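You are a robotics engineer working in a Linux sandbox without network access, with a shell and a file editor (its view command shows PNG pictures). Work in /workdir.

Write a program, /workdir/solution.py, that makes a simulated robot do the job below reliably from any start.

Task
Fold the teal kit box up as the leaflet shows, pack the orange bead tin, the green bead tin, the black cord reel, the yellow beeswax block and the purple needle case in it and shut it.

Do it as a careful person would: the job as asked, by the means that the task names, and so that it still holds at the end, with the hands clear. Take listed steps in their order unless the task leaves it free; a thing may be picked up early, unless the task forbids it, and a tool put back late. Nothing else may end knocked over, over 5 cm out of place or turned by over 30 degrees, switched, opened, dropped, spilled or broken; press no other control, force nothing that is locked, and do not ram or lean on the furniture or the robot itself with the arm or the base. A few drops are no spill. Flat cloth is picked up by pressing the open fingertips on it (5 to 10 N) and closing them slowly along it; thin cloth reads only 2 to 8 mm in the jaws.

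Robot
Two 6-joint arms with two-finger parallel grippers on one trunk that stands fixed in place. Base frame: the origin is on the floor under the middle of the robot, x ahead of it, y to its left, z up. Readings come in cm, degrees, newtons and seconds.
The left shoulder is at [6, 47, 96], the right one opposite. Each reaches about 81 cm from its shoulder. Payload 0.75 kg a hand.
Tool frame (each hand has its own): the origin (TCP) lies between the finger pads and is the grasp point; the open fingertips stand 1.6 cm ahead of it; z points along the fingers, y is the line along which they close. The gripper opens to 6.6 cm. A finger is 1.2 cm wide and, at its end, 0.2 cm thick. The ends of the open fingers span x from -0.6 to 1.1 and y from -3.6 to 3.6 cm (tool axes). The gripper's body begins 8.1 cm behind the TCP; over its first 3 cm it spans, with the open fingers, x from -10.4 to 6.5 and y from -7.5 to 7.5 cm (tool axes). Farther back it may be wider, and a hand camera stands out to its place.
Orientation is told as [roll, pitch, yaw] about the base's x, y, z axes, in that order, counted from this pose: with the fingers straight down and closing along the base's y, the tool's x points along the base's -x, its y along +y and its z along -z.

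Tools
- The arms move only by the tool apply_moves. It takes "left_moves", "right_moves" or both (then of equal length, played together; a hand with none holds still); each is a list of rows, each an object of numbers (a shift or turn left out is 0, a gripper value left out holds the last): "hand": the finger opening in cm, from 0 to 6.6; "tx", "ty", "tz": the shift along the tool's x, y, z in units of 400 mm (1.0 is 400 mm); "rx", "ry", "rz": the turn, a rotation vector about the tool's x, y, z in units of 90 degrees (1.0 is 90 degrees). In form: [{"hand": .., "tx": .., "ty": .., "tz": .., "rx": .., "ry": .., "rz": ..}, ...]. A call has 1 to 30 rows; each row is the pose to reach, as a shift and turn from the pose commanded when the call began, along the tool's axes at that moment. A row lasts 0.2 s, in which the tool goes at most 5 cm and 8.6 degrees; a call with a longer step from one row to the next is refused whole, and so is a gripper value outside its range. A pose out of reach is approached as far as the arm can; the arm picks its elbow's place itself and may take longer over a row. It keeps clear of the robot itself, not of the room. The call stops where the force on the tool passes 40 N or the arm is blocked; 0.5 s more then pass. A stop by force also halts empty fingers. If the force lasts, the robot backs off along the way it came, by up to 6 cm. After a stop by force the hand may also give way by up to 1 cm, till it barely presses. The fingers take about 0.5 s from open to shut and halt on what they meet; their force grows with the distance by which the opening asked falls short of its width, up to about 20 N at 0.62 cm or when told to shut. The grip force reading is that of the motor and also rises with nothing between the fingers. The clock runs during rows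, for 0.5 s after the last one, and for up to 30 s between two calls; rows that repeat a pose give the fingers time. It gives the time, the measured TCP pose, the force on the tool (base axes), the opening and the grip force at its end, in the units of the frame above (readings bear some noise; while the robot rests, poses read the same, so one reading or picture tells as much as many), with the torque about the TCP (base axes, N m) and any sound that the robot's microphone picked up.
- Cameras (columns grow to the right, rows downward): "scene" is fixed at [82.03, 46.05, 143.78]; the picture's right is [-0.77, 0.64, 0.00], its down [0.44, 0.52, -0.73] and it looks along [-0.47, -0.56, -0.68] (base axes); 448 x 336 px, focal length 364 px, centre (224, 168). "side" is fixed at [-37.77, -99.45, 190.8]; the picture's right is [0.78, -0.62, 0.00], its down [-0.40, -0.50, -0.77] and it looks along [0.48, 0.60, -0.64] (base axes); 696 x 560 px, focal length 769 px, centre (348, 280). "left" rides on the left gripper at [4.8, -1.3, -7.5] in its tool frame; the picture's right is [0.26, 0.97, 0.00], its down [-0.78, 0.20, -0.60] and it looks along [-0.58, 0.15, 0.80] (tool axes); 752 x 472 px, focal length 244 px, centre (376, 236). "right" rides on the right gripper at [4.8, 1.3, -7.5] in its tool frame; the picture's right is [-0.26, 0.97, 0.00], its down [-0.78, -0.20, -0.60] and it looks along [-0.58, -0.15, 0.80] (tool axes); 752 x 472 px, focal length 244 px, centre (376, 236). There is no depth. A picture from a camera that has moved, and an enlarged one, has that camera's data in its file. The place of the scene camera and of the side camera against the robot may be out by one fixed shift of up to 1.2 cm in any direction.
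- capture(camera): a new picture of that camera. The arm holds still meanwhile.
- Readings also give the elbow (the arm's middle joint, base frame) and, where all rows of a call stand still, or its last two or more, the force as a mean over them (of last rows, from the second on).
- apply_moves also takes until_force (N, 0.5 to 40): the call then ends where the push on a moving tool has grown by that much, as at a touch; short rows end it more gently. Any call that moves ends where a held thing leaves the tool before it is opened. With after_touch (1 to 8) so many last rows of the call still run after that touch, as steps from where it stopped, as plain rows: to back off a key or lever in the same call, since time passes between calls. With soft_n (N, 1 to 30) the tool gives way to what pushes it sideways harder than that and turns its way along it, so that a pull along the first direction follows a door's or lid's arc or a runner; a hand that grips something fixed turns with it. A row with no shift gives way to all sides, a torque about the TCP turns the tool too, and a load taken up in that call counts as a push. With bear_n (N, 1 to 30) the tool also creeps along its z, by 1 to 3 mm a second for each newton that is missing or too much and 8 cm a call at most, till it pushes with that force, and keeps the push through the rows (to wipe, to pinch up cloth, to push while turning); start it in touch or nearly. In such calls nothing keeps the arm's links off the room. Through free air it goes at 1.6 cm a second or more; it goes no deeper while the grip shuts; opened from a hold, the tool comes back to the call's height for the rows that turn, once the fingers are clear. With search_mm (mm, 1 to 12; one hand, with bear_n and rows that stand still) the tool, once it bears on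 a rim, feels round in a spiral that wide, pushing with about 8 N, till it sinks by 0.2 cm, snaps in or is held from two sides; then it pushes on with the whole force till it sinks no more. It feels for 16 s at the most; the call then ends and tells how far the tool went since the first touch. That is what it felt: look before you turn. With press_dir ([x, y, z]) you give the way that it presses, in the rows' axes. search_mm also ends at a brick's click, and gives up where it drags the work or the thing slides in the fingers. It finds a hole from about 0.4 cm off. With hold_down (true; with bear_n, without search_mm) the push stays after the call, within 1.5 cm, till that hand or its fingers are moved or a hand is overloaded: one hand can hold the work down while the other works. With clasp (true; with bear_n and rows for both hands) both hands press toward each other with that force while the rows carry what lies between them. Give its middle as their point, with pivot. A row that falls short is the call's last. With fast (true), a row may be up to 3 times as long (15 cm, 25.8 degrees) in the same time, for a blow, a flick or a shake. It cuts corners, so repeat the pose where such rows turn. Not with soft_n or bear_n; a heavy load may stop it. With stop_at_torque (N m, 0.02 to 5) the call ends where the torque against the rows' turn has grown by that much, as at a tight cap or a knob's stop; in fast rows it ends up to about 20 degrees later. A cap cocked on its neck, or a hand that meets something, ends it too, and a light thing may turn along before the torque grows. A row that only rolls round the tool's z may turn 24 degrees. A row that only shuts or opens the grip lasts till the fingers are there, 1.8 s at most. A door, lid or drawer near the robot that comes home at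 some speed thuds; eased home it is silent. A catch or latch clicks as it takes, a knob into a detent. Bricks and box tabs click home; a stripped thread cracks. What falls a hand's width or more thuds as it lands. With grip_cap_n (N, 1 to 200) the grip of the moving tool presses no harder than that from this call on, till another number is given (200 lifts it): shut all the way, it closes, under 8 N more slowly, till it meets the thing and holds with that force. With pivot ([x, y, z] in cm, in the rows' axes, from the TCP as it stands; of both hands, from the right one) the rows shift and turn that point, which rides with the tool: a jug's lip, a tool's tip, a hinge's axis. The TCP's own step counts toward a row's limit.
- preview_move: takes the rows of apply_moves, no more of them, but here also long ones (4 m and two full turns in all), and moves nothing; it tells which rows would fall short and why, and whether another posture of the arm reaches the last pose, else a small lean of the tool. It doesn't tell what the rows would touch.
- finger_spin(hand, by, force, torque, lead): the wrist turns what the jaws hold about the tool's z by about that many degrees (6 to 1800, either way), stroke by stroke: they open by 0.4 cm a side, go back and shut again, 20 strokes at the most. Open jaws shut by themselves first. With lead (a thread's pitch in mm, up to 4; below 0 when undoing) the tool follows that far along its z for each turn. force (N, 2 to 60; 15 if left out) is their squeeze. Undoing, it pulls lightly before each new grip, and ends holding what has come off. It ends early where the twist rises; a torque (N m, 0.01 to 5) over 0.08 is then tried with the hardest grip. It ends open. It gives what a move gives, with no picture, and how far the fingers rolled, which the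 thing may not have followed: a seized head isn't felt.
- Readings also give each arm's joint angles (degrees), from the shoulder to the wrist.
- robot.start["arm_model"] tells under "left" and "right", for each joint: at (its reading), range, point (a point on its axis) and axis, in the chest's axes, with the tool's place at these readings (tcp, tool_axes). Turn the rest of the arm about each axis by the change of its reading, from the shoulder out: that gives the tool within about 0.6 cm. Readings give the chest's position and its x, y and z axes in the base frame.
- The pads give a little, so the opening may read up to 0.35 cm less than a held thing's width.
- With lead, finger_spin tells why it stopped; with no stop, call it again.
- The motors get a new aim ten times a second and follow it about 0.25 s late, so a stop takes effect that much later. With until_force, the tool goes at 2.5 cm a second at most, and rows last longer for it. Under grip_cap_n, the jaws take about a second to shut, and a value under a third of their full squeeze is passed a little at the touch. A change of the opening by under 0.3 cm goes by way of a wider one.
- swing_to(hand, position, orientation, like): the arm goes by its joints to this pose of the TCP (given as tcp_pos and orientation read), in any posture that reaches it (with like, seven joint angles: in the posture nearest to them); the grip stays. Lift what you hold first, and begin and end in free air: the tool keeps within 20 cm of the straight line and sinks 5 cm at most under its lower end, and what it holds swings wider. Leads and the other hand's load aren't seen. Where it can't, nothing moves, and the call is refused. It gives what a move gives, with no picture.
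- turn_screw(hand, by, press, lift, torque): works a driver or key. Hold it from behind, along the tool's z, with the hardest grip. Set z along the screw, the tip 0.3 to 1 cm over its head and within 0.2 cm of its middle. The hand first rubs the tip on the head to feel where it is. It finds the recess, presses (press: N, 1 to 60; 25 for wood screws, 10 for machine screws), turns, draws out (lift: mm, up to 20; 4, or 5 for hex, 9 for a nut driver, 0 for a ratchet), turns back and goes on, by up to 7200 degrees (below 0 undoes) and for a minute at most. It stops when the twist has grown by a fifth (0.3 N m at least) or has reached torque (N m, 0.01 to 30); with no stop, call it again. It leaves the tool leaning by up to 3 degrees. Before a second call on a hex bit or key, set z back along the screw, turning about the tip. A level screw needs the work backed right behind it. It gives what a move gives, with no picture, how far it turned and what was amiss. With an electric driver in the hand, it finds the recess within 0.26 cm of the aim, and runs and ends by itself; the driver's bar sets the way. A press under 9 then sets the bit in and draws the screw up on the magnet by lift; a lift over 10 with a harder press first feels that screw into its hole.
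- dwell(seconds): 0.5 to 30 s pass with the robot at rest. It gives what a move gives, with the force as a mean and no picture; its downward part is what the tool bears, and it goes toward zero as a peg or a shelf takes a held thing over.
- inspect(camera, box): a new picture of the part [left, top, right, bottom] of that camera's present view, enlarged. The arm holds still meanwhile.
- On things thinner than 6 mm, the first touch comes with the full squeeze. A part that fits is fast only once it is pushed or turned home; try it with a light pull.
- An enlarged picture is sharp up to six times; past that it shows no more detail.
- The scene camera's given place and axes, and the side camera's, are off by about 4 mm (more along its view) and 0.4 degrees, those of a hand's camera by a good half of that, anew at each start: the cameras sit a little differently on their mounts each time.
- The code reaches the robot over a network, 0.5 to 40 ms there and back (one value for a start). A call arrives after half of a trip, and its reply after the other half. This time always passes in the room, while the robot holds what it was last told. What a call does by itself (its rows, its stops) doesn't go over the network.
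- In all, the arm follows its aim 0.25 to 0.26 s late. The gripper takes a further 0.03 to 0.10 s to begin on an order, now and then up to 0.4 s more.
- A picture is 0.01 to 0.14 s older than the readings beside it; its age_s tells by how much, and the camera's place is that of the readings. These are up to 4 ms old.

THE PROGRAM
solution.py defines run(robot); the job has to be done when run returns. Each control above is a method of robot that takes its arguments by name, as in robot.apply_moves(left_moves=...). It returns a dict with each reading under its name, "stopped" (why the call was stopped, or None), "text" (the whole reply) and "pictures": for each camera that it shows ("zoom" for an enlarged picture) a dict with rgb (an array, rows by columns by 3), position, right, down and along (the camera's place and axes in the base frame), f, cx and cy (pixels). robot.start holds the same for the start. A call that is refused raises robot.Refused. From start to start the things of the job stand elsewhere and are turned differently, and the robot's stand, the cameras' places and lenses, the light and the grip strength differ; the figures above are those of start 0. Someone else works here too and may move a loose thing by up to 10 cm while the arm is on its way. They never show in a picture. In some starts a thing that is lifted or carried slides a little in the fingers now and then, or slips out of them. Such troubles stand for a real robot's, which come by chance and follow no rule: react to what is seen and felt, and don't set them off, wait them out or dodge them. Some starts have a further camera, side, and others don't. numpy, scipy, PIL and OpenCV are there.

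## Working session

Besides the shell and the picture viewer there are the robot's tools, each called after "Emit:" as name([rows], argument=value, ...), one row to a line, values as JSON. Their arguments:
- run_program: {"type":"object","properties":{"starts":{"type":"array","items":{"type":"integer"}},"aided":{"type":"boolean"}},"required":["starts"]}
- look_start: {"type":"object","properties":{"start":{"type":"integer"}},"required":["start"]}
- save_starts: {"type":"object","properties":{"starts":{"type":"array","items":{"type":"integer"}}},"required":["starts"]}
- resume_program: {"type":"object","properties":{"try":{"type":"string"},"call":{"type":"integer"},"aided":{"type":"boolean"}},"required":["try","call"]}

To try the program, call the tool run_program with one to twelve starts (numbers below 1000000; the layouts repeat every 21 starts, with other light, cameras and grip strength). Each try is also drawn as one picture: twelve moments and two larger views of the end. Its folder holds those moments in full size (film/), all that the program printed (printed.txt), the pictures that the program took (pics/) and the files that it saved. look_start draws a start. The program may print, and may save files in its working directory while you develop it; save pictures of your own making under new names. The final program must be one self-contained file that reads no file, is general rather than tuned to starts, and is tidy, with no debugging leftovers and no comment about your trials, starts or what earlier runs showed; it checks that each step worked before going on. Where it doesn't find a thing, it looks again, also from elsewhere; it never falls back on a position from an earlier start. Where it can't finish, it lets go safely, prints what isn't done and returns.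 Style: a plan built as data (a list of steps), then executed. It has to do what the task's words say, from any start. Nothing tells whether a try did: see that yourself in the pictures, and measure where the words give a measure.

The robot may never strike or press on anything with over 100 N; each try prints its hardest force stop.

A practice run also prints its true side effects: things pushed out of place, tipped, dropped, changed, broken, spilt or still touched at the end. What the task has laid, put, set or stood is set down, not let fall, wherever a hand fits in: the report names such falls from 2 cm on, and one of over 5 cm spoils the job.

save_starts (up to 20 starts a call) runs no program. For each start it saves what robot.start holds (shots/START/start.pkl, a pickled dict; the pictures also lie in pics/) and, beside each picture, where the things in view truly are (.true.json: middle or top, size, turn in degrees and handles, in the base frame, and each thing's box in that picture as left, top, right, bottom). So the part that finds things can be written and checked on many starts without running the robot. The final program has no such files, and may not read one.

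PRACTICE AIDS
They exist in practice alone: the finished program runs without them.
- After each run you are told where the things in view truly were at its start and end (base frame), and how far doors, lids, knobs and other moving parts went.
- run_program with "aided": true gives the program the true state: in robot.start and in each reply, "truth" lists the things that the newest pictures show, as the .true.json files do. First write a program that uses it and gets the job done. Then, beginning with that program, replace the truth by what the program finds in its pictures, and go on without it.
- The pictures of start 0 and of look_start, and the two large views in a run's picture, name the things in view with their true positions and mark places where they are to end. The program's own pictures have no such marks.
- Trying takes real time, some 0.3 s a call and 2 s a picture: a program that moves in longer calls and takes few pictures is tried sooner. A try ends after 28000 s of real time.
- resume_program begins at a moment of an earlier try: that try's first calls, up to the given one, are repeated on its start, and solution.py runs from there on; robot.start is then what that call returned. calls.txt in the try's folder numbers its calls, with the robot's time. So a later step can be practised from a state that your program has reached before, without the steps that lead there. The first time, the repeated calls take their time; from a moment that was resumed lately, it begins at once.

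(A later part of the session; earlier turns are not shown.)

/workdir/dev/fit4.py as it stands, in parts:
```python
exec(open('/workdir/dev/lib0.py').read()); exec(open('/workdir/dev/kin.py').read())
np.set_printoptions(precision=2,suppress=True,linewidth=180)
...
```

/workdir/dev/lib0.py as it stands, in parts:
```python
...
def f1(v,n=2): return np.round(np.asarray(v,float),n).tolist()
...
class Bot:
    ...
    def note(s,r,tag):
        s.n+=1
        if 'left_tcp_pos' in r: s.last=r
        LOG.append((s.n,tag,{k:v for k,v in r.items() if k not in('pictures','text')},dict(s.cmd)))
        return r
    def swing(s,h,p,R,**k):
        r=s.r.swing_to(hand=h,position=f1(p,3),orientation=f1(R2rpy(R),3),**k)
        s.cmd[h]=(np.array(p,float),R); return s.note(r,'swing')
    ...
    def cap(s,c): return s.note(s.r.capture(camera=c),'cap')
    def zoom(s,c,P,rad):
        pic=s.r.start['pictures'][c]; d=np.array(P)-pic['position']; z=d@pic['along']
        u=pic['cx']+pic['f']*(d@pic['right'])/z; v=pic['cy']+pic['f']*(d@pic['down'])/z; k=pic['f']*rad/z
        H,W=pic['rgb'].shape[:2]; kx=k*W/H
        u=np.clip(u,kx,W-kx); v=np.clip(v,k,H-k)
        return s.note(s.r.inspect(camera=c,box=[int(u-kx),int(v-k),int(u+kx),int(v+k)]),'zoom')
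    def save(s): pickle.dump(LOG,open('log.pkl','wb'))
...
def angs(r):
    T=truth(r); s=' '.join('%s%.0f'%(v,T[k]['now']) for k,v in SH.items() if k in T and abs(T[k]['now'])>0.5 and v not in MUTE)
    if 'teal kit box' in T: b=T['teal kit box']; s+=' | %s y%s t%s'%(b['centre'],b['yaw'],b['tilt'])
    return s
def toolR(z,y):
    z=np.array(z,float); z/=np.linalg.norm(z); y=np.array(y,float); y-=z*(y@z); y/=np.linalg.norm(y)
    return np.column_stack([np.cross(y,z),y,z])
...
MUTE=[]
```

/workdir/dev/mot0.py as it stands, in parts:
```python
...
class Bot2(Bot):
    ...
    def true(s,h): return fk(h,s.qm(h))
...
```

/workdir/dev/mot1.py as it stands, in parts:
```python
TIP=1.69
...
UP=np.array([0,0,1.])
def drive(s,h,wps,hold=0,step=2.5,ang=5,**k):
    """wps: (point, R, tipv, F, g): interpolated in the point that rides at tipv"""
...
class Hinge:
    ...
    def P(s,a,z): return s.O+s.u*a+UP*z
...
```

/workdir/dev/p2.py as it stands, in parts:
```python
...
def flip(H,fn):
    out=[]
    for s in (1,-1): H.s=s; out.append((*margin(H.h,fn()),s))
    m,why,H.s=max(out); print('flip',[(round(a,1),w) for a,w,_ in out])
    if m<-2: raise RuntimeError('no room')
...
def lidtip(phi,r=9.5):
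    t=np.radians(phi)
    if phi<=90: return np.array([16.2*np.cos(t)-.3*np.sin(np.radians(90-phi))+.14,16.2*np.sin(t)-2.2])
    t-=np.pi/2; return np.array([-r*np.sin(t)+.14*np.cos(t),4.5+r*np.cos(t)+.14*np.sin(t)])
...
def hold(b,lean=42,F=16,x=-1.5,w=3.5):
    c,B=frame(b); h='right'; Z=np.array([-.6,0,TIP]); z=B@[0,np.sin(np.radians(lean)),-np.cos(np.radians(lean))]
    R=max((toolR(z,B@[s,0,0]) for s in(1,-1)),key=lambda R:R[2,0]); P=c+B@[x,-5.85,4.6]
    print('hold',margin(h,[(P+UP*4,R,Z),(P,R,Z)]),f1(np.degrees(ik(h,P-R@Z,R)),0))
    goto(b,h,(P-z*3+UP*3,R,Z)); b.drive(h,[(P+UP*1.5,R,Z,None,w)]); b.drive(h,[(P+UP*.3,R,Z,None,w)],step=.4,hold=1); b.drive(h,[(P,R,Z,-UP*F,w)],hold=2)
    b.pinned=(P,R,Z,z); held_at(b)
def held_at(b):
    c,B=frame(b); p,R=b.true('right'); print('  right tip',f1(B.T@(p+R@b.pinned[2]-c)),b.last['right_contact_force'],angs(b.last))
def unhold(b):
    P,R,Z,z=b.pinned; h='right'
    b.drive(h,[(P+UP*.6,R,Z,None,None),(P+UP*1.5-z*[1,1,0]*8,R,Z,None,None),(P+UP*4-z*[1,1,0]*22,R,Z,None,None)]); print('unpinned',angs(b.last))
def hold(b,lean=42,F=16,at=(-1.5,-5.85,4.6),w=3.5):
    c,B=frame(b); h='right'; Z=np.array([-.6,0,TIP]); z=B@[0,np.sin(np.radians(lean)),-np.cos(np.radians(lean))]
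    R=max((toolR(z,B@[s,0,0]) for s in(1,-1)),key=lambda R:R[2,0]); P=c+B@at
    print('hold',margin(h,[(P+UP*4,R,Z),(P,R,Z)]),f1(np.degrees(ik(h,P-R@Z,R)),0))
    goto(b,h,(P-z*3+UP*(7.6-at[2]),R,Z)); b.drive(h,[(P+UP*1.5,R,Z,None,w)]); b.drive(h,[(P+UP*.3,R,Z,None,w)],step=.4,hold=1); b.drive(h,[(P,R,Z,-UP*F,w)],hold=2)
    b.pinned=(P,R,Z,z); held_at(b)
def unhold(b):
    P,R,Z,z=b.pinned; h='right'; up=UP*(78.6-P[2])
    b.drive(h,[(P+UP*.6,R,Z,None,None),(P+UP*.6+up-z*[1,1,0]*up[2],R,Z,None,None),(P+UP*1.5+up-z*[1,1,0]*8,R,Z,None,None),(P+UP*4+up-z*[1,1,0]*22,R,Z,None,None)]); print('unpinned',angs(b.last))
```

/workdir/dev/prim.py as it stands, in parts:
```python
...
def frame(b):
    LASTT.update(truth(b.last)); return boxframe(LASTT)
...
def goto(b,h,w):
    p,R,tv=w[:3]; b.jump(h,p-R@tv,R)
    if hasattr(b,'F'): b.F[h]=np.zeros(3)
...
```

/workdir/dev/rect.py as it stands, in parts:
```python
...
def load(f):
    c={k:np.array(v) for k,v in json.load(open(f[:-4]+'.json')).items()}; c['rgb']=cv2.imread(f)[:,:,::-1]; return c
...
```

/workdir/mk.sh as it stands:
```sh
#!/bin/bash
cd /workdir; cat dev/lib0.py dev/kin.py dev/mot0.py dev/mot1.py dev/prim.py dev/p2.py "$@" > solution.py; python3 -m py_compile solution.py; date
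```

Emit:
resume_program(try="050_start9", call=620, aided=true)

```text
start 9: the program ran to its end; ended at 1226 s after 53 calls; force stops 0; side effects: none; picture: runs/057_start9/film.png
truly, at the start (base frame, cm): teal kit box middle [37.9, 7.4, 74.1], turned -82.0 degrees; orange bead tin middle [39.0, -19.6, 75.0], turned 92.0 degrees; teal kit box inside top [38.1, 7.4, 74.3], turned -82.0 degrees; green bead tin middle [28.4, -14.0, 75.0], turned 93.0 degrees; black cord reel middle [47.0, -20.6, 75.1], turned -157.0 degrees; yellow beeswax block middle [52.5, -11.2, 74.9], turned -32.0 degrees; purple needle case middle [38.1, -11.8, 74.8], turned -72.0 degrees; teal kit box front wall middle [29.4, 6.2, 74.1], turned to -0.0 degrees (shut 90.0, open 0.0); teal kit box wall top middle [27.0, 5.8, 74.1], turned to -0.0 degrees (shut 90.0, open 0.0); teal kit box right side middle [39.4, -3.4, 74.1], turned to 0.0 degrees (shut 90.0, open 0.0); teal kit box inner wall middle [24.5, 5.5, 74.1], turned to 0.0 degrees (shut 90.0, open 0.0); teal kit box right front ear middle [30.7, -4.5, 74.1], turned to -0.0 degrees (shut 90.0, open 0.0); teal kit box back wall middle [46.4, 8.5, 74.1], turned to -0.0 degrees (shut 90.0, open 0.0); teal kit box left side middle [36.4, 18.1, 74.1], turned to 0.0 degrees (shut 90.0, open 0.0); teal kit box left front ear middle [27.7, 16.8, 74.1], turned to -0.0 degrees (shut 90.0, open 0.0); teal kit box right back ear middle [47.8, -2.2, 74.1], turned to 0.0 degrees (shut 90.0, open 0.0)
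truly, at the end (base frame, cm): teal kit box middle [43.4, 3.4, 74.2], turned 17.0 degrees; orange bead tin middle [39.0, -19.6, 75.0], turned 92.0 degrees; teal kit box inside top [43.3, 3.6, 74.3], turned 17.0 degrees; green bead tin middle [28.4, -14.0, 75.0], turned 93.0 degrees; black cord reel middle [47.0, -20.6, 75.1], turned -157.0 degrees; yellow beeswax block middle [52.5, -11.2, 74.9], turned -32.0 degrees; purple needle case middle [37.1, -14.1, 74.8], turned -39.0 degrees; teal kit box lid flap middle [42.5, 6.3, 87.8], turned to 98.8 degrees (shut 90.0, open 0.0); teal kit box lid middle [41.4, 9.8, 83.2], turned to 55.5 degrees (shut 90.0, open 0.0); teal kit box wall top middle [45.1, -2.4, 78.4], turned to 95.0 degrees (shut 90.0, open 0.0); teal kit box right lid wing middle [49.4, 10.6, 82.9], turned to 102.2 degrees (shut 90.0, open 0.0); teal kit box left lid wing middle [34.0, 5.9, 82.9], turned to 87.7 degrees (shut 90.0, open 0.0); teal kit box front wall middle [45.2, -2.7, 76.3], turned to 89.3 degrees (shut 90.0, open 0.0); teal kit box inner wall middle [45.0, -2.0, 76.3], turned to 84.0 degrees (shut 90.0, open 0.0); teal kit box back wall middle [41.1, 10.7, 75.9], turned to 55.8 degrees (shut 90.0, open 0.0); teal kit box left back ear middle [35.6, 7.5, 76.3], turned to 87.0 degrees (shut 90.0, open 0.0)
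truly, parts that move: teal kit box front wall turns from 90 (shut) to 0 (open) degrees: -0 at the start, -0 to 90.2 on the way, 89.3 at the end; teal kit box wall top turns from 90 (shut) to 0 (open) degrees: -0 at the start, -0 to 95 on the way, 95 at the end; teal kit box right side turns from 90 (shut) to 0 (open) degrees: 0 at the start, 0 to 89.8 on the way, 89.8 at the end; teal kit box inner wall turns from 90 (shut) to 0 (open) degrees: 0 at the start, 0 to 97.8 on the way, 84 at the end; teal kit box right front ear turns from 90 (shut) to 0 (open) degrees: -0 at the start, -0 to -0 on the way, -0 at the end; teal kit box back wall turns from 90 (shut) to 0 (open) degrees: -0 at the start, -0 to 90.9 on the way, 55.8 at the end; teal kit box left side turns from 90 (shut) to 0 (open) degrees: 0 at the start, 0 to 89.8 on the way, 89.8 at the end; teal kit box left front ear turns from 90 (shut) to 0 (open) degrees: -0 at the start, -0 to 90.3 on the way, 89.7 at the end
hold (np.float64(2.67213602035858), 'joint') [43.0, 54.0, 64.0, 49.0, 53.0, 88.0]
  right tip [-1.49, -5.7, 4.18] [-5.6, -4.8, 23.6] LB84 RB85 | [41.3, 9.4, 74.1] y17.0 t0
flip [(np.float64(1.0), 'joint'), (np.float64(1.0), 'joint')]
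10 grip A [15.7, 1.68] B [15.88, 1.72] F [-0.0, 2.0] w 0.18 33.1 LW88 RW102 FL101 | [41.3, 9.4, 74.1] y17.0 t0
lifted [0.6, 11.9, 16.1] [-6.0, 11.0, -1.0] LID12 LW88 RW102 FL70 | [41.3, 9.4, 74.3] y17.0 t1
let go [0.7, 14.5, 14.2] [-4.0, 9.0, 0.0] LW88 RW102 FL97 | [41.4, 9.5, 74.1] y17.0 t0
LW88 RW102 FL97 | [41.4, 9.5, 74.1] y17.0 t0
42 [0.1, 18.7, 7.7] [1.0, 2.0, -5.0] LID3 LW88 RW102 FL97 | [41.4, 9.5, 74.2] y17.0 t0
70 [0.1, 12.2, 12.6] [-2.0, 3.0, 1.0] LID8 LW88 RW102 FL97 | [41.4, 9.5, 74.2] y17.0 t0
90 [0.1, 6.7, 13.8] [-3.0, 8.0, 0.0] LID9 LW88 RW102 FL97 | [41.4, 9.5, 74.2] y17.0 t0
130 [0.2, 0.9, 11.3] [-4.0, 8.0, 2.0] BW91 LID39 LW88 RW102 FL97 | [41.4, 9.5, 74.2] y17.0 t1
150 [0.2, -1.2, 9.0] [-5.0, 8.0, 2.0] RB90 BW91 LID59 LW88 RW102 FL97 | [41.4, 9.4, 74.2] y17.0 t0
  right tip [-1.57, -5.69, 4.17] [-0.7, -0.7, 23.1] RB90 BW91 LID59 LW88 RW102 FL97 | [41.4, 9.4, 74.2] y17.0 t0
unpinned BW91 LID58 LW88 RW102 FL97 | [41.4, 9.1, 74.1] y17.0 t0
156 [-0.0, -1.4, 7.6] [-0.0, 3.0, 3.0] BW91 LID68 LW88 RW102 FL97 | [41.4, 9.1, 74.1] y17.0 t0
162 [-0.1, -1.5, 6.9] [-3.0, 8.0, 8.0] BW91 LID73 LW88 RW102 FL97 | [41.4, 9.1, 74.1] y17.0 t0
168 [-0.1, -1.9, 5.7] [-2.0, 2.0, 4.0] BW90 LID83 LW88 RW102 FL98 | [41.5, 8.9, 74.1] y17.0 t0
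174 [-0.1, -1.9, 4.8] [-1.0, 4.0, 3.0] BW91 LID91 LW88 RW102 FL98 | [41.5, 8.9, 74.1] y17.0 t0
180 [-0.1, -2.2, 4.5] [-2.0, 9.0, 10.0] BW91 LID93 LW88 RW102 FL98 | [41.6, 8.6, 74.1] y17.0 t0
press [-0.0, -2.2, 4.5] [-3.0, 8.0, 26.0] BW91 LID93 LW88 RW102 FL99 | [41.6, 8.6, 74.1] y17.0 t0
up [-0.0, -2.6, 14.8] [1.0, -1.0, -4.0] BW57 LID56 LW88 RW102 FL99 | [43.4, 3.4, 74.2] y17.0 t0
later [-0.0, -2.8, 15.1] [1.0, -2.0, -2.0] LB87 BW56 LID56 LW88 RW102 FL99 | [43.4, 3.4, 74.2] y17.0 t0
```

```bash
cd /workdir && ls runs/057_start9/pics | grep -v json | tr '\n' ' '; cat dev/mont.py; python3 - <<'EOF'
from PIL import Image
import glob
fs=sorted(glob.glob('/workdir/runs/057_start9/pics/*zoom.png'))
ims=[Image.open(f).resize((640,480)) for f in fs]
M=Image.new('RGB',(1280,960))
for i,m in enumerate(ims[:4]): M.paste(m,((i%2)*640,(i//2)*480))
M.save('/workdir/pics/m.png')
EOF
```

```text
703_side.png 704_scene.png 705_left.png 714_side.png 717_side.png 718_left.png 721_left.png 723_side.png 725_side.png 727_side.png 729_side.png 731_side.png 732_left.png 733_scene.png 734_zoom.png 737_side.png 739_side.png 740_left.png 741_zoom.png 743_side.png 745_side.png 747_side.png 749_side.png 750_zoom.png 752_side.png 753_zoom.png 755_side.png import sys,glob
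from PIL import Image,ImageDraw
def mont(files,out,cols=4,w=448):
    ims=[Image.open(f).convert('RGB') for f in files]
    h=int(w*0.75); W=Image.new('RGB',(w*cols,h*((len(ims)+cols-1)//cols)))
    for i,(im,f) in enumerate(zip(ims,files)):
        s=min(w/im.width,h/im.height); im=im.resize((int(im.width*s),int(im.height*s)),Image.LANCZOS)
        ImageDraw.Draw(im).text((3,3),f.split('/')[-1][:-4],fill=(255,255,0))
        W.paste(im,((i%cols)*w,(i//cols)*h))
    W.save(out)
if __name__=='__main__':
    mont(sys.argv[3:],'/workdir/pics/m.png',int(sys.argv[1]),int(sys.argv[2]))
```

View /workdir/pics/m.png

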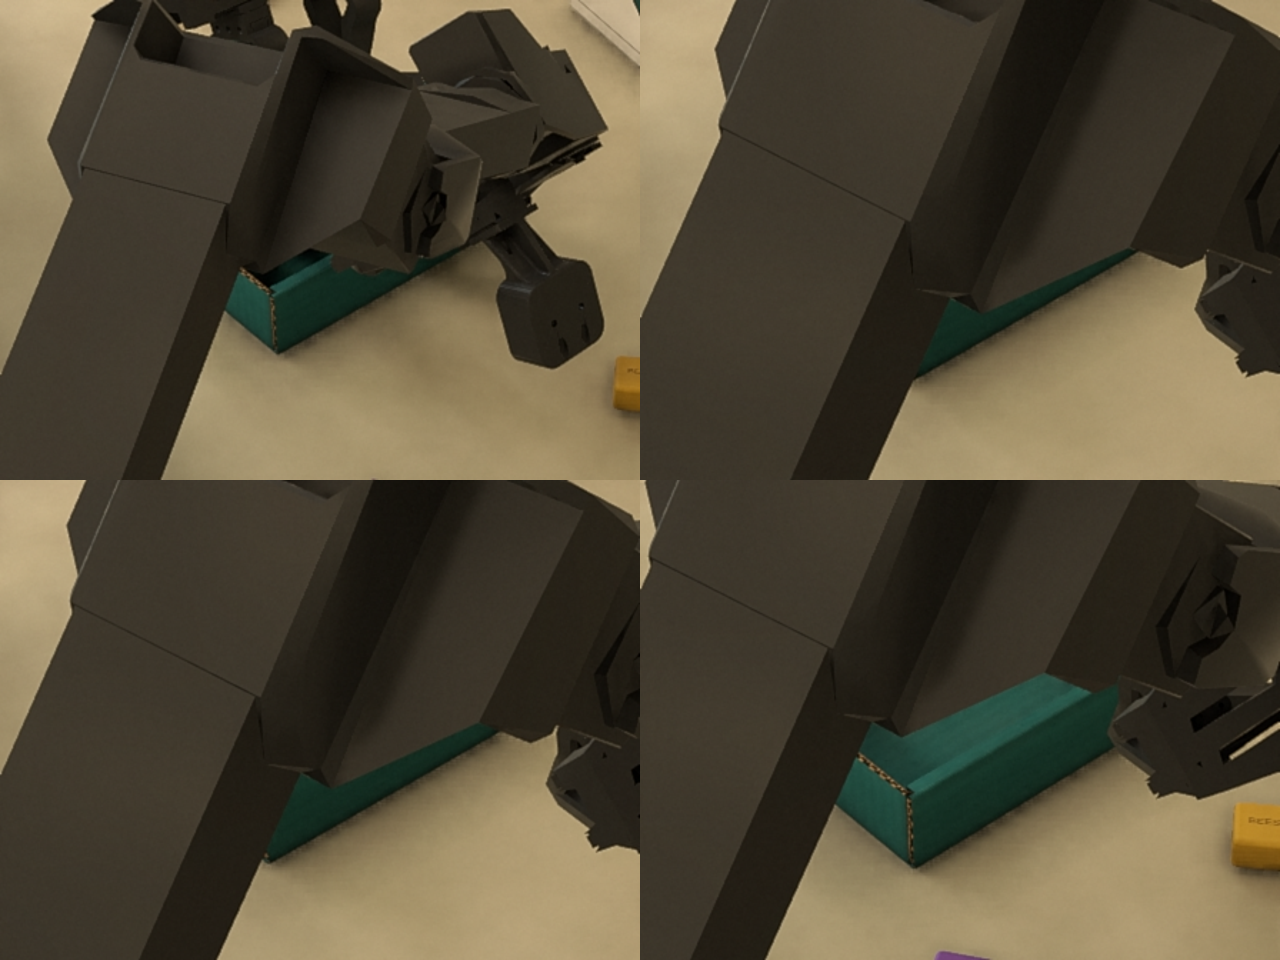

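```bash
cd /workdir && grep -l -i "click" runs/*/printed.txt; grep -h -i "click" runs/*/printed.txt | head -5 | cut -c1-300; python3 - <<'EOF'
import pickle
L=pickle.load(open('/workdir/runs/057_start9/log.pkl','rb'))
print(L[-8][2].keys())
EOF
cat > dev/e39.py <<'EOF'
MUTE[:]='LS RS LF RF FW WT IW'.split()
def main(b,h):
    hold(b); c,B=frame(b); H=Hinge(b,h,c+B@[0,6.4,0],B@[0,1,0]); Z=np.array([0,0,TIP]); FL=102
    def flap(phi,r,g=None,F=0,tl=None):
        t=np.radians(phi); tl=min(48,phi+FL-90) if tl is None else tl; d=np.radians(tl+90); P=16.15*np.array([np.cos(t),np.sin(t)])+r*np.array([np.cos(d),np.sin(d)])+[0,.14]
        return (H.P(*P),H.R(tl),Z,(H.u*np.cos(t)+UP*np.sin(t))*F,g)
    def push(phi,r=9,F=0,dx=0,dz=0):
        t=np.radians(phi); lean=np.interp(phi,[90,150],[14,24]); z=B@[0,-np.sin(np.radians(lean)),-np.cos(np.radians(lean))]
        R=max((toolR(z,B@[s,0,0]) for s in(1,-1)),key=lambda R:R[2,0])
        x,zz=lidtip(phi,r) if phi>90 else (16.25*np.cos(t)+.1,16.2*np.sin(t)-np.interp(phi,[15,75],[4.2,2.2]))
        return (H.P(x+dx,max(.6,zz)+dz)+B@[3.5,0,0],R,np.array([.6,0,TIP]),-UP*F,2.5)
    def st(tag): b.cap('side'); p,R=b.true(h); print(tag,f1(B.T@(p+R@[.6,0,TIP]-c),1),f1(B.T@b.last[h+'_contact_force'],0),angs(b.last))
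    flip(H,lambda:[flap(0,9),flap(0,2),flap(45,2),flap(62,2)])
    goto(b,h,flap(0,9)); b.drive(h,[flap(0,7,3),flap(0,1.8)],hold=1); b.drive(h,[flap(0,1.8,0)],hold=2)
    b.drive(h,[flap(p,1.8,F=1) for p in range(0,66,5)],hold=1); st('lifted'); b.note(b.r.dwell(seconds=8),'dwell')
    b.drive(h,[flap(p,1.8) for p in range(60,29,-5)]+[flap(30,1.8,tl=-38)],hold=1); st('opened')
    b.drive(h,[flap(30,1.8,tl=10),flap(30,1.8,5,tl=10),flap(30,1.8,tl=10),flap(30,7,tl=10)]); st('let go')
    unhold(b); hold(b,26,14,(-3.5,-6.3,4.6),2.5)
    goto(b,h,push(14,dx=3,dz=14)); b.drive(h,[push(14,dx=2)])
    for p0,p1 in((14,70),(70,130),(130,146),(146,154),(154,162),(162,166)):
        b.drive(h,[push(p,F=3*(p>146)) for p in range(p0,p1+1,4)],hold=1); st(p1)
    b.drive(h,[push(168,F=8)],hold=1); st(168)
    held_at(b); b.cap(h); b.cap('right'); unhold(b)
    for p in (174,180):
        b.drive(h,[push(p-3,F=8),push(p,F=8)],hold=1); st(p)
    b.drive(h,[push(180,F=12)],hold=2); st('press')
    b.drive(h,[push(180),push(180,dz=10)],hold=1); st('up')
    b.note(b.r.dwell(seconds=10),'dwell'); st('later')
EOF
python3 - <<'EOF'
s=open('/workdir/dev/lib0.py').read()
s=s.replace("        if 'left_tcp_pos' in r: s.last=r\n","        if 'left_tcp_pos' in r: s.last=r\n        for l in r.get('text','').split('\\n'):\n            if any(k in l.lower() for k in('sound','hear','click','thud','microphone')): print('SOUND',l[:150])\n")
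open('/workdir/dev/lib0.py','w').write(s)
EOF
./mk.sh dev/e39.py
```

```text
dict_keys(['stopped', 'time', 'left_tcp_pos', 'left_orientation', 'left_contact_force', 'left_mean force', 'left_wrist_torque', 'left_gripper_width', 'left_gripper_force', 'left_joint angles', 'left_elbow', 'right_tcp_pos', 'right_orientation', 'right_contact_force', 'right_mean force', 'right_wrist_torque', 'right_gripper_width', 'right_gripper_force', 'right_joint angles', 'right_elbow', "left joints allow a turn about the tool's z of", 'chest position', 'chest axes', 'stops so far', 'truth'])
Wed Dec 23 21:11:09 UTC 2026
```

Emit:
resume_program(try="050_start9", call=620, aided=true)

```text
start 9: the program ran to its end; ended at 1238 s after 51 calls; force stops 0; side effects: kit box flap is still touched; picture: runs/058_start9/film.png
truly, at the start (base frame, cm): teal kit box middle [37.9, 7.4, 74.1], turned -82.0 degrees; orange bead tin middle [39.0, -19.6, 75.0], turned 92.0 degrees; teal kit box inside top [38.1, 7.4, 74.3], turned -82.0 degrees; green bead tin middle [28.4, -14.0, 75.0], turned 93.0 degrees; black cord reel middle [47.0, -20.6, 75.1], turned -157.0 degrees; yellow beeswax block middle [52.5, -11.2, 74.9], turned -32.0 degrees; purple needle case middle [38.1, -11.8, 74.8], turned -72.0 degrees; teal kit box front wall middle [29.4, 6.2, 74.1], turned to -0.0 degrees (shut 90.0, open 0.0); teal kit box wall top middle [27.0, 5.8, 74.1], turned to -0.0 degrees (shut 90.0, open 0.0); teal kit box right side middle [39.4, -3.4, 74.1], turned to 0.0 degrees (shut 90.0, open 0.0); teal kit box inner wall middle [24.5, 5.5, 74.1], turned to 0.0 degrees (shut 90.0, open 0.0); teal kit box right front ear middle [30.7, -4.5, 74.1], turned to -0.0 degrees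 (shut 90.0, open 0.0); teal kit box back wall middle [46.4, 8.5, 74.1], turned to -0.0 degrees (shut 90.0, open 0.0); teal kit box left side middle [36.4, 18.1, 74.1], turned to 0.0 degrees (shut 90.0, open 0.0); teal kit box left front ear middle [27.7, 16.8, 74.1], turned to -0.0 degrees (shut 90.0, open 0.0); teal kit box right back ear middle [47.8, -2.2, 74.1], turned to 0.0 degrees (shut 90.0, open 0.0)
truly, at the end (base frame, cm): teal kit box middle [42.9, 3.3, 74.1], turned 5.0 degrees; orange bead tin middle [39.0, -19.6, 75.0], turned 92.0 degrees; teal kit box inside top [42.9, 3.4, 74.3], turned 5.0 degrees; green bead tin middle [28.4, -14.0, 75.0], turned 93.0 degrees; black cord reel middle [47.0, -20.6, 75.1], turned -157.0 degrees; yellow beeswax block middle [52.5, -11.2, 74.9], turned -32.0 degrees; purple needle case middle [37.1, -14.1, 74.8], turned -39.0 degrees; teal kit box lid flap middle [42.6, 6.5, 88.2], turned to 88.2 degrees (shut 90.0, open 0.0); teal kit box wall top middle [43.5, -2.8, 78.4], turned to 94.6 degrees (shut 90.0, open 0.0); teal kit box lid middle [42.2, 10.2, 83.2], turned to 56.3 degrees (shut 90.0, open 0.0); teal kit box right lid wing middle [50.2, 9.4, 82.9], turned to 101.9 degrees (shut 90.0, open 0.0); teal kit box front wall middle [43.5, -3.1, 76.3], turned to 89.4 degrees (shut 90.0, open 0.0); teal kit box inner wall middle [43.4, -2.4, 76.3], turned to 84.4 degrees (shut 90.0, open 0.0); teal kit box left lid wing middle [34.2, 7.8, 82.9], turned to 87.6 degrees (shut 90.0, open 0.0); teal kit box right back ear middle [48.5, 10.0, 76.3], turned to 86.8 degrees (shut 90.0, open 0.0); teal kit box back wall middle [42.2, 10.9, 75.9], turned to 53.9 degrees (shut 90.0, open 0.0)
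truly, parts that move: teal kit box front wall turns from 90 (shut) to 0 (open) degrees: -0 at the start, -0 to 90.2 on the way, 89.4 at the end; teal kit box wall top turns from 90 (shut) to 0 (open) degrees: -0 at the start, -0 to 95.2 on the way, 94.6 at the end; teal kit box right side turns from 90 (shut) to 0 (open) degrees: 0 at the start, 0 to 89.8 on the way, 89.8 at the end; teal kit box inner wall turns from 90 (shut) to 0 (open) degrees: 0 at the start, 0 to 97.8 on the way, 84.4 at the end; teal kit box right front ear turns from 90 (shut) to 0 (open) degrees: -0 at the start, -0 to -0 on the way, -0 at the end; teal kit box back wall turns from 90 (shut) to 0 (open) degrees: -0 at the start, -0 to 90.7 on the way, 53.9 at the end; teal kit box left side turns from 90 (shut) to 0 (open) degrees: 0 at the start, 0 to 89.8 on the way, 89.8 at the end; teal kit box left front ear turns from 90 (shut) to 0 (open) degrees: -0 at the start, -0 to 89.9 on the way, 89.6 at the end
hold (np.float64(2.67213602035858), 'joint') [43.0, 54.0, 64.0, 49.0, 53.0, 88.0]
  right tip [-1.49, -5.79, 4.19] [-0.9, 0.0, 22.7] LB84 RB85 | [41.3, 9.5, 74.1] y17.0 t0
flip [(np.float64(1.0), 'joint'), (np.float64(1.0), 'joint')]
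lifted [0.6, 11.9, 16.1] [-7.0, 12.0, -0.0] LID12 LW88 RW102 FL70 | [41.3, 9.5, 74.3] y17.0 t2
opened [0.6, 20.9, 9.9] [6.0, -6.0, -4.0] LW88 RW102 FL36 | [41.3, 9.5, 74.3] y17.0 t2
let go [1.0, 17.2, 15.2] [0.0, -0.0, -4.0] LW88 RW102 FL78 | [41.3, 9.5, 74.2] y17.0 t0
unpinned RB85 BW26 LW88 RW102 FL78 | [41.2, 9.2, 74.2] y17.0 t0
hold (np.float64(3.2574596360826797), 'joint') [48.0, 51.0, 63.0, 27.0, 55.0, 108.0]
  right tip [-3.57, -6.43, 4.44] [-2.7, -5.3, 24.9] LB84 LW88 RW102 FL78 | [41.2, 9.2, 74.1] y17.0 t0
70 [3.6, 12.3, 12.7] [-3.0, 7.0, 0.0] LB88 LID9 LW88 RW102 FL83 | [41.2, 9.3, 74.2] y17.0 t0
130 [3.8, 1.0, 11.4] [-5.0, 8.0, 2.0] RB90 LID37 LW88 RW102 FL83 | [41.3, 9.3, 74.2] y17.0 t0
146 [3.8, -0.9, 9.7] [-2.0, 6.0, 2.0] RB90 LID54 LW88 RW102 FL83 | [41.3, 9.3, 74.2] y17.0 t0
154 [3.8, -1.3, 8.6] [-0.0, 4.0, 10.0] RB90 LID61 LW88 RW102 FL92 | [41.3, 9.3, 74.1] y17.0 t0
162 [3.5, -1.5, 6.6] [-2.0, 6.0, 4.0] RB90 BW90 LID77 LW88 RW102 FL106 | [41.3, 9.3, 74.1] y17.0 t0
166 [3.5, -1.5, 5.8] [-4.0, 7.0, 4.0] RB89 BW87 LID86 LW88 RW102 FL107 | [41.3, 9.3, 74.1] y17.0 t0
168 [3.3, -1.5, 4.7] [1.0, 1.0, 4.0] RB89 BW88 LID94 LW88 RW102 FL90 | [41.3, 9.3, 74.1] y17.0 t0
  right tip [-3.59, -6.48, 4.47] [-2.6, -4.3, 24.3] RB89 BW88 LID94 LW88 RW102 FL90 | [41.3, 9.3, 74.1] y17.0 t0
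unpinned RB89 BW88 LID95 RW102 FL88 | [41.2, 9.3, 74.1] y17.0 t0
174 [3.2, -1.7, 4.6] [-4.0, 9.0, 14.0] RB90 BW91 LID93 RW102 FL91 | [41.2, 9.3, 74.1] y17.0 t0
180 [3.4, -2.2, 4.6] [-5.0, 10.0, 20.0] RB91 BW91 LID93 RW102 FL91 | [41.6, 8.8, 74.1] y17.0 t0
press [3.4, -2.3, 4.6] [-4.0, 10.0, 24.0] RB91 BW91 LID93 RW102 FL91 | [41.6, 8.8, 74.1] y17.0 t0
up [3.5, -2.6, 14.8] [1.0, -1.0, -4.0] RB87 BW55 LID57 LW88 RW102 FL88 | [42.9, 3.3, 74.1] y5.0 t0
later [3.5, -2.6, 15.1] [3.0, -4.0, -3.0] RB87 BW54 LID56 LW88 RW102 FL88 | [42.9, 3.3, 74.1] y5.0 t0
```

```bash
cd /workdir && python3 - <<'EOF'
import pickle,glob,collections
K=collections.defaultdict(list)
for f in sorted(glob.glob('runs/*/log.pkl')):
    L=pickle.load(open(f,'rb'))
    for e in L:
        for k,v in e[2].items():
            if not k.startswith(('left_','right_')) and k not in('truth',): K[k].append((f[5:8],e[0],v))
for k,v in K.items(): print(k,len(v),str(v[:3])[:300] if len(v)>30 else v)
EOF
cat runs/040_start9/printed.txt | cut -c1-220
```

```text
stopped 2490 [('003', 1, None), ('003', 2, None), ('003', 3, None)]
time 1909 [('003', 1, 0.8), ('003', 2, 2.1), ('003', 3, 3.8)]
left joints allow a turn about the tool's z of 1455 [('003', 1, [210.0, -130.0]), ('003', 10, [200.0, -150.0]), ('003', 13, [240.0, -100.0])]
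chest position 1909 [('003', 1, [-0.0, 0.0, 96.0]), ('003', 2, [-0.0, 0.0, 96.0]), ('003', 3, [-0.0, 0.0, 96.0])]
chest axes 1909 [('003', 1, [[1.0, 0.0, 0.0], [0.0, 1.0, 0.0], [0.0, 0.0, 1.0]]), ('003', 2, [[1.0, 0.0001, 0.0], [-0.0001, 1.0, 0.0], [0.0, 0.0, 1.0]]), ('003', 3, [[1.0, -0.0001, 0.0], [0.0001, 1.0, 0.0], [0.0, 0.0, 1.0]])]
3.50 times; it has an f, cx and cy of its own 1 [('003', 4, '')]
4.00 times; it has an f, cx and cy of its own 3 [('003', 5, ''), ('003', 7, ''), ('004', 11, '')]
3.56 times; it has an f, cx and cy of its own 1 [('003', 6, '')]
3.64 times; it has an f, cx and cy of its own 1 [('003', 8, '')]
4.04 times; it has an f, cx and cy of its own 1 [('003', 9, '')]
2.38 times; it has an f, cx and cy of its own 7 [('003', 11, ''), ('003', 14, ''), ('003', 17, ''), ('003', 20, ''), ('003', 23, ''), ('004', 8, ''), ('057', 32, '')]
taken 486 [('003', 12, ''), ('003', 15, ''), ('003', 18, '')]
1.42 times; it has an f, cx and cy of its own 1 [('004', 3, '')]
2.25 times; it has an f, cx and cy of its own 1 [('004', 4, '')]
2.29 times; it has an f, cx and cy of its own 1 [('004', 5, '')]
1.54 times; it has an f, cx and cy of its own 1 [('004', 6, '')]
2.57 times; it has an f, cx and cy of its own 1 [('004', 7, '')]
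3.95 times; it has an f, cx and cy of its own 1 [('004', 9, '')]
4.48 times; it has an f, cx and cy of its own 1 [('004', 10, '')]
4.53 times; it has an f, cx and cy of its own 1 [('004', 12, '')]
4.10 times; it has an f, cx and cy of its own 1 [('004', 13, '')]
4.54 times; it has an f, cx and cy of its own 1 [('004', 14, '')]
right joints allow a turn about the tool's z of 268 [('005', 3, [50.0, -300.0]), ('005', 4, [50.0, -300.0]), ('005', 5, [50.0, -300.0])]
3.69 times; it has an f, cx and cy of its own 10 [('005', 19, ''), ('005', 25, ''), ('005', 27, ''), ('005', 29, ''), ('005', 31, ''), ('005', 33, ''), ('005', 35, ''), ('005', 37, ''), ('005', 39, ''), ('005', 44, '')]
stops so far 734 [('005', 22, '1, the hardest at 40 N'), ('005', 23, '1, the hardest at 40 N'), ('005', 26, '1, the hardest at 40 N')]
stopped in row 2 (left hand) 5 [('005', 22, 'the force on the tool passed its limit at 40 N (the readings are from after the stop); the commanded pose is now the measured one'), ('007', 15, 'the force on the tool passed its limit at 40 N (the readings are from after the stop); the commanded pose is now the measured one'), ('018', 14, 'the force on the tool passed its limit at 40 N (the readings are from after the stop); the commanded pose is now the measured one'), ('019', 22, 'the force on the tool passed its limit at 40 N (the readings are from after the stop); the commanded pose is now the measured one'), ('037', 20, 'the held thing left the tool; the commanded pose is now the measured one')]
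5.97 times; it has an f, cx and cy of its own 5 [('011', 15, ''), ('011', 37, ''), ('011', 59, ''), ('011', 81, ''), ('011', 103, '')]
2.73 times; it has an f, cx and cy of its own 5 [('025', 9, ''), ('025', 11, ''), ('025', 14, ''), ('025', 16, ''), ('056', 45, '')]
stopped in row 9 (left hand) 2 [('026', 20, 'the held thing left the tool; the commanded pose is now the measured one'), ('031', 4, 'the force on the tool passed its limit at 54 N (the readings are from after the stop); the commanded pose is now the measured one')]
stopped in row 3 (left hand) 8 [('029', 38, 'the held thing left the tool; the commanded pose is now the measured one'), ('035', 10, 'the force on the tool passed its limit at 51 N (the readings are from after the stop); the commanded pose is now the measured one'), ('035', 11, 'the force on the tool passed its limit at 47 N (the readings are from after the stop); the commanded pose is now the measured one'), ('035', 12, 'the force on the tool passed its limit at 47 N (the readings are from after the stop); the commanded pose is now the measured one'), ('035', 13, 'the force on the tool passed its limit at 45 N (the readings are from after the stop); the commanded pose is now the measured one'), ('035', 14, 'the force on the tool passed its limit at 50 N (the readings are from after the stop); the commanded pose is now the measured one'), ('037', 21, 'the held thing left the tool; the commanded pose is now the measured one'), ('052', 31, 'the force on the tool passed its limit at 40 N (the readings are from after the stop); the commanded pose is now the measured one')]
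2.62 times; it has an f, cx and cy of its own 2 [('031', 9, ''), ('032', 26, '')]
stopped in row 8 (left hand) 1 [('032', 19, 'the force on the tool passed its limit at 54 N (the readings are from after the stop); the commanded pose is now the measured one')]
left hand out of reach, approached as far as the arm can 3 [('032', 21, "row 5 (row 5: the arm can't take that pose from this posture; short by 0.8 cm and 8.0 degrees)"), ('032', 23, "row 1 (row 1: the arm can't take that pose from this posture; short by 1.0 cm and 6.0 degrees)"), ('058', 14, 'row 22 (row 22: joint 6 at its end (1 is at the shoulder); short by 0.3 cm and 4.0 degrees)')]
stopped in row 6 (left hand) 3 [('033', 24, 'the held thing left the tool; the commanded pose is now the measured one'), ('033', 40, 'the held thing left the tool; the commanded pose is now the measured one'), ('033', 41, 'the held thing left the tool; the commanded pose is now the measured one')]
2.64 times; it has an f, cx and cy of its own 2 [('033', 53, ''), ('052', 36, '')]
2.65 times; it has an f, cx and cy of its own 3 [('034', 25, ''), ('036', 47, ''), ('037', 27, '')]
stopped in row 4 (left hand) 4 [('035', 9, 'the force on the tool passed its limit at 41 N (the readings are from after the stop); the commanded pose is now the measured one'), ('035', 20, 'the force on the tool passed its limit at 43 N (the readings are from after the stop); the commanded pose is now the measured one'), ('035', 21, 'the force on the tool passed its limit at 44 N (the readings are from after the stop); the commanded pose is now the measured one'), ('035', 22, 'the force on the tool passed its limit at 40 N (the readings are from after the stop); the commanded pose is now the measured one')]
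stopped in row 5 (left hand) 1 [('035', 23, 'the force on the tool passed its limit at 40 N (the readings are from after the stop); the commanded pose is now the measured one')]
stopped in row 1 (left hand) 1 [('036', 16, 'the force on the tool passed its limit at 47 N (the readings are from after the stop); the commanded pose is now the measured one')]
2.68 times; it has an f, cx and cy of its own 1 [('038', 28, '')]
2.67 times; it has an f, cx and cy of its own 3 [('039', 29, ''), ('040', 14, ''), ('051', 47, '')]
heard 1 [('040', 10, 'click, click')]
1.63 times; it has an f, cx and cy of its own 7 [('041', 11, ''), ('045', 129, ''), ('047', 50, ''), ('048', 20, ''), ('049', 27, ''), ('050', 48, ''), ('051', 28, '')]
stopped in row 7 (left hand) 2 [('041', 29, 'the force on the tool passed its limit at 45 N (the readings are from after the stop); the commanded pose is now the measured one'), ('056', 35, 'the force on the tool passed its limit at 40 N (the readings are from after the stop); the commanded pose is now the measured one')]
2.99 times; it has an f, cx and cy of its own 15 [('048', 25, ''), ('048', 28, ''), ('048', 33, ''), ('048', 35, ''), ('049', 35, ''), ('049', 40, ''), ('049', 48, ''), ('049', 51, ''), ('054', 44, ''), ('054', 53, ''), ('054', 56, ''), ('055', 44, ''), ('055', 53, ''), ('055', 56, ''), ('057', 39, '')]
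2.56 times; it has an f, cx and cy of its own 1 [('050', 56, '')]
2.51 times; it has an f, cx and cy of its own 1 [('050', 61, '')]
2.48 times; it has an f, cx and cy of its own 1 [('050', 69, '')]
2.47 times; it has an f, cx and cy of its own 1 [('050', 72, '')]
2.75 times; it has an f, cx and cy of its own 2 [('051', 34, ''), ('051', 39, '')]
2.69 times; it has an f, cx and cy of its own 1 [('051', 50, '')]
2.35 times; it has an f, cx and cy of its own 2 [('052', 30, ''), ('056', 38, '')]
2.58 times; it has an f, cx and cy of its own 2 [('052', 46, ''), ('052', 49, '')]
2.40 times; it has an f, cx and cy of its own 2 [('054', 37, ''), ('055', 37, '')]
right hand out of reach, approached as far as the arm can 2 [('056', 5, 'row 4 (row 4: joint 2 at its end (1 is at the shoulder); short by 2.0 cm and 1.0 degrees)'), ('056', 7, 'row 1 (row 1: joint 2 at its end (1 is at the shoulder); short by 1.0 cm and 1.0 degrees)')]
1.59 times; it has an f, cx and cy of its own 1 [('056', 18, '')]
2.71 times; it has an f, cx and cy of its own 1 [('056', 54, '')]
2.70 times; it has an f, cx and cy of its own 1 [('056', 57, '')]
2.97 times; it has an f, cx and cy of its own 1 [('057', 48, '')]
2.87 times; it has an f, cx and cy of its own 1 [('057', 51, '')]
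2 start A [-1.75, 1.95] B [0.05, 1.96] F [-1.0, 9.0] w 1.8 33.3 LS89 RS89 LF90 RF90 LB74 RB71 FW90 WT90 IW70 | [41.8, 24.4, 74.1] y-131.0 t0
3 -5 A [-1.2, 2.07] B [0.03, 1.98] F [-3.0, 0.0] w 1.23 32.8 LS89 RS89 LF90 RF90 LB74 RB71 FW89 WT74 IW96 | [41.8, 24.4, 74.1] y-131.0 t0
4 -10 A [-0.88, 2.11] B [0.13, 1.95] F [-5.0, 0.0] w 1.02 27.5 LS89 RS89 LF90 RF90 LB74 RB71 FW89 WT71 IW105 | [41.8, 24.4, 74.6] y-131.0 t4
5 -16 A [-0.81, 2.15] B [0.14, 1.9] F [-6.0, -4.0] w 0.99 25.6 LS89 RS89 LF90 RF90 LB74 RB71 FW90 WT71 IW105 | [41.8, 24.4, 75.3] y-130.0 t11
6 -8 A [-0.52, 2.25] B [0.46, 2.13] F [6.0, 2.0] w 0.99 25.4 LS89 RS89 LF90 RF90 LB74 RB71 FW90 WT71 IW105 | [41.7, 24.9, 74.6] y-130.0 t3
7 0 A [-0.75, 2.04] B [0.21, 2.04] F [6.0, 4.0] w 0.96 24.9 LS88 RS88 LF90 RF90 LB74 RB71 FW90 WT71 IW107 | [42.0, 24.9, 74.2] y-131.0 t0
8 8 A [-0.82, 1.96] B [0.13, 2.09] F [7.0, 5.0] w 0.96 24.3 LS88 RS88 LF90 RF90 LB74 RB71 FW91 WT79 IW102 | [42.1, 24.8, 74.2] y-131.0 t0
9 0 A [-0.91, 1.9] B [-0.07, 1.91] F [-2.0, 7.0] w 0.84 22.0 LS89 RS89 LF90 RF90 LB74 RB71 FW90 WT79 IW102 | [42.2, 24.7, 74.1] y-131.0 t0
11 up A [-1.78, 9.1] B [2.18, 9.2] F [0.0, -4.0] w 3.96 0.0 LS89 RS89 LF90 RF90 LB74 RB71 FW89 WT81 IW98 | [42.2, 24.7, 74.2] y-131.0 t0
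```

```bash
cd /workdir && ls pics; python3 -c "
import json
T=json.load(open('shots/9/pics/000_scene.true.json'))
for t in T if isinstance(T,list) else T['things']: print({k:v for k,v in t.items() if k not in('box',)})
" | cut -c1-330
```

```text
leaf.png
m.png
maps.png
scenes.png
{'name': 'teal kit box', 'centre': [37.9, 7.4, 74.1], 'size': [17.3, 12.8, 0.3], 'yaw': -82.0, 'tilt': 0, 'foot_top_z': [74.0, 74.3]}
{'name': 'orange bead tin', 'centre': [39.0, -19.6, 75.0], 'size': [3.7, 3.7, 2.0], 'yaw': 92.0, 'tilt': 0, 'foot_top_z': [74.0, 76.0]}
{'name': 'teal kit box inside', 'top': [38.1, 7.4, 74.3], 'size': [14.6, 9.1], 'yaw': -82.0}
{'name': 'green bead tin', 'centre': [28.4, -14.0, 75.0], 'size': [3.7, 3.7, 2.0], 'yaw': 93.0, 'tilt': 0, 'foot_top_z': [74.0, 76.0]}
{'name': 'black cord reel', 'centre': [47.0, -20.6, 75.1], 'size': [3.0, 3.0, 2.2], 'yaw': -157.0, 'tilt': 0, 'foot_top_z': [74.0, 76.2]}
{'name': 'yellow beeswax block', 'centre': [52.5, -11.2, 74.9], 'size': [4.0, 2.8, 1.8], 'yaw': -32.0, 'tilt': 0, 'foot_top_z': [74.0, 75.8]}
{'name': 'purple needle case', 'centre': [38.1, -11.8, 74.8], 'size': [5.8, 2.0, 1.7], 'yaw': -72.0, 'tilt': 0, 'foot_top_z': [74.0, 75.7]}
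{'name': 'teal kit box front wall', 'centre': [29.4, 6.2, 74.1], 'moves': 'turns', 'axis': [-0.14, 0.99, 0.0], 'pivot': [31.6, 6.5, 74.1], 'now': -0.0, 'shut_open': [90.0, 0.0]}
{'name': 'teal kit box wall top', 'centre': [27.0, 5.8, 74.1], 'moves': 'turns', 'axis': [-0.14, 0.99, 0.0], 'pivot': [27.3, 5.9, 74.1], 'now': -0.0, 'shut_open': [90.0, 0.0]}
{'name': 'teal kit box right side', 'centre': [39.4, -3.4, 74.1], 'moves': 'turns', 'axis': [-0.99, -0.14, 0.0], 'pivot': [39.1, -1.2, 74.1], 'now': 0.0, 'shut_open': [90.0, 0.0]}
{'name': 'teal kit box inner wall', 'centre': [24.5, 5.5, 74.1], 'handles': [[23.2, 5.3, 74.1]], 'moves': 'turns', 'axis': [-0.14, 0.99, 0.0], 'pivot': [26.6, 5.8, 74.1], 'now': 0.0, 'shut_open': [90.0, 0.0]}
{'name': 'teal kit box right front ear', 'centre': [30.7, -4.5, 74.1], 'handles': [[28.6, -4.4, 74.1]], 'moves': 'turns', 'axis': [-0.14, 0.99, 0.0], 'pivot': [33.4, -4.2, 74.1], 'now': -0.0, 'shut_open': [90.0, 0.0]}
{'name': 'teal kit box back wall', 'centre': [46.4, 8.5, 74.1], 'moves': 'turns', 'axis': [0.14, -0.99, 0.0], 'pivot': [44.3, 8.2, 74.1], 'now': -0.0, 'shut_open': [90.0, 0.0]}
{'name': 'teal kit box left side', 'centre': [36.4, 18.1, 74.1], 'moves': 'turns', 'axis': [0.99, 0.14, 0.0], 'pivot': [36.7, 15.9, 74.1], 'now': 0.0, 'shut_open': [90.0, 0.0]}
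{'name': 'teal kit box left front ear', 'centre': [27.7, 16.8, 74.1], 'handles': [[25.8, 15.7, 74.1]], 'moves': 'turns', 'axis': [-0.14, 0.99, 0.0], 'pivot': [30.4, 17.3, 74.1], 'now': -0.0, 'shut_open': [90.0, 0.0]}
{'name': 'teal kit box right back ear', 'centre': [47.8, -2.2, 74.1], 'handles': [[49.6, -1.5, 74.1]], 'moves': 'turns', 'axis': [0.14, -0.99, 0.0], 'pivot': [45.4, -2.6, 74.1], 'now': 0.0, 'shut_open': [90.0, 0.0]}
```

View /workdir/pics/leaf.png

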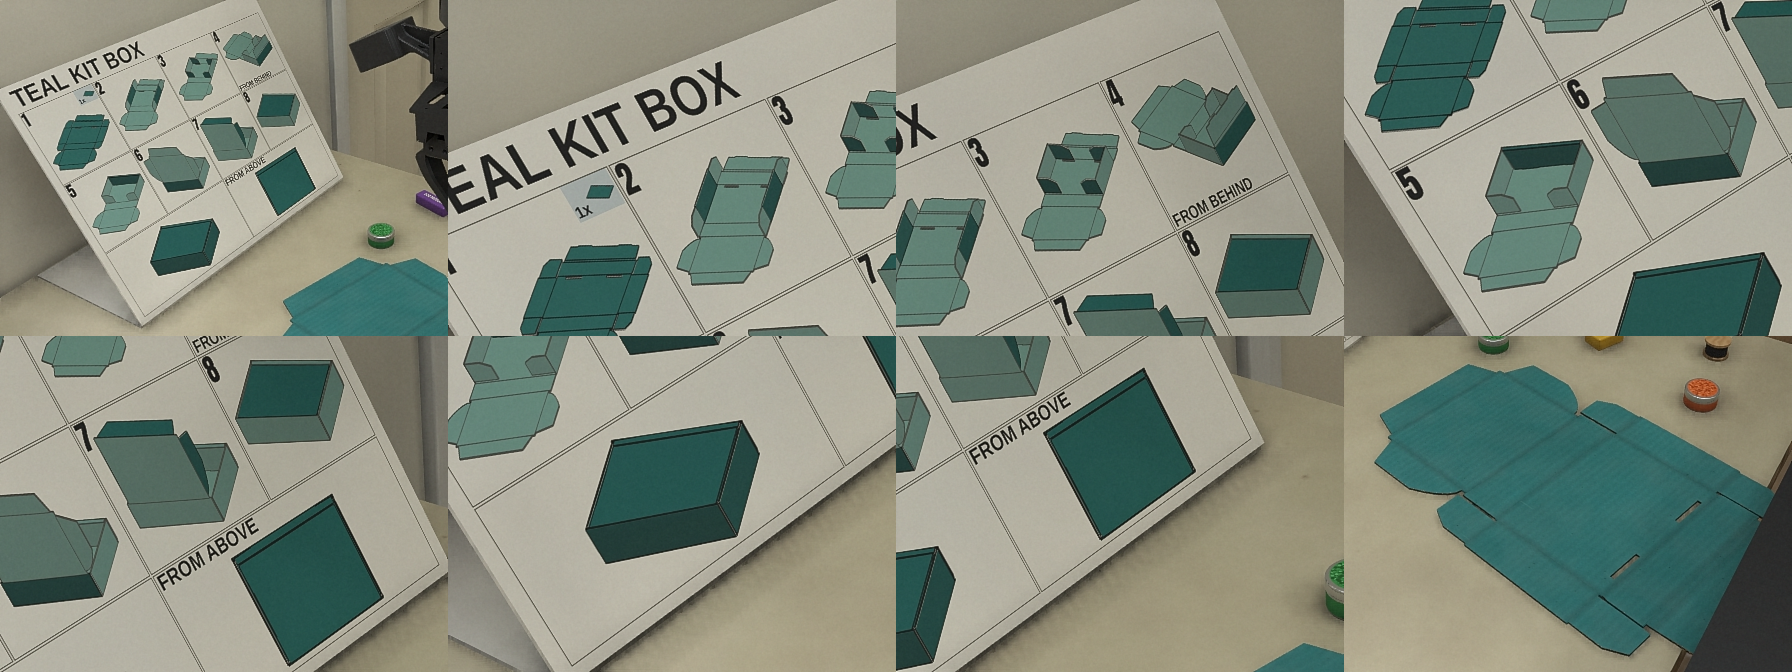

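```bash
cd /workdir && python3 - <<'EOF'
import json,glob,numpy as np
seen={}
for f in glob.glob('shots/*/pics/000_s*.true.json'):
    T=json.load(open(f)); T=T if isinstance(T,list) else T['things']
    b=[t for t in T if t['name']=='teal kit box']
    if not b: continue
    b=b[0]; a=np.radians(b['yaw']); R=np.array([[np.cos(a),np.sin(a)],[-np.sin(a),np.cos(a)]])
    for t in T:
        if t['name'] not in seen:
            seen[t['name']]=1; print(t['name'],[np.round(R@(np.array(h[:2])-b['centre'][:2]),1).tolist() for h in t.get('handles',[])],[k for k in t if k not in('name','centre','moves','axis','pivot','now','box','handles')])
EOF
```

```text
teal kit box [] ['size', 'yaw', 'tilt', 'foot_top_z']
orange bead tin [] ['size', 'yaw', 'tilt', 'foot_top_z']
teal kit box inside [] ['top', 'size', 'yaw']
green bead tin [] ['size', 'yaw', 'tilt', 'foot_top_z']
black cord reel [] ['size', 'yaw', 'tilt', 'foot_top_z']
yellow beeswax block [] ['size', 'yaw', 'tilt', 'foot_top_z']
purple needle case [] ['size', 'yaw', 'tilt', 'foot_top_z']
teal kit box right side [] ['shut_open']
teal kit box front wall [] ['shut_open']
teal kit box wall top [] ['shut_open']
teal kit box right front ear [[10.4, -10.8]] ['shut_open']
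teal kit box back wall [] ['shut_open']
teal kit box inner wall [[0.0, -14.8]] ['shut_open']
teal kit box right back ear [[10.4, 10.4]] ['shut_open']
teal kit box left side [] ['shut_open']
teal kit box left front ear [[-9.9, -10.8]] ['shut_open']
teal kit box right lid wing [[10.8, 18.0]] ['shut_open']
teal kit box lid flap [[-0.1, 25.3]] ['shut_open']
teal kit box lid [] ['shut_open']
teal kit box left lid wing [[-11.0, 17.8]] ['shut_open']
teal kit box left back ear [[-9.9, 10.3]] ['shut_open']
```

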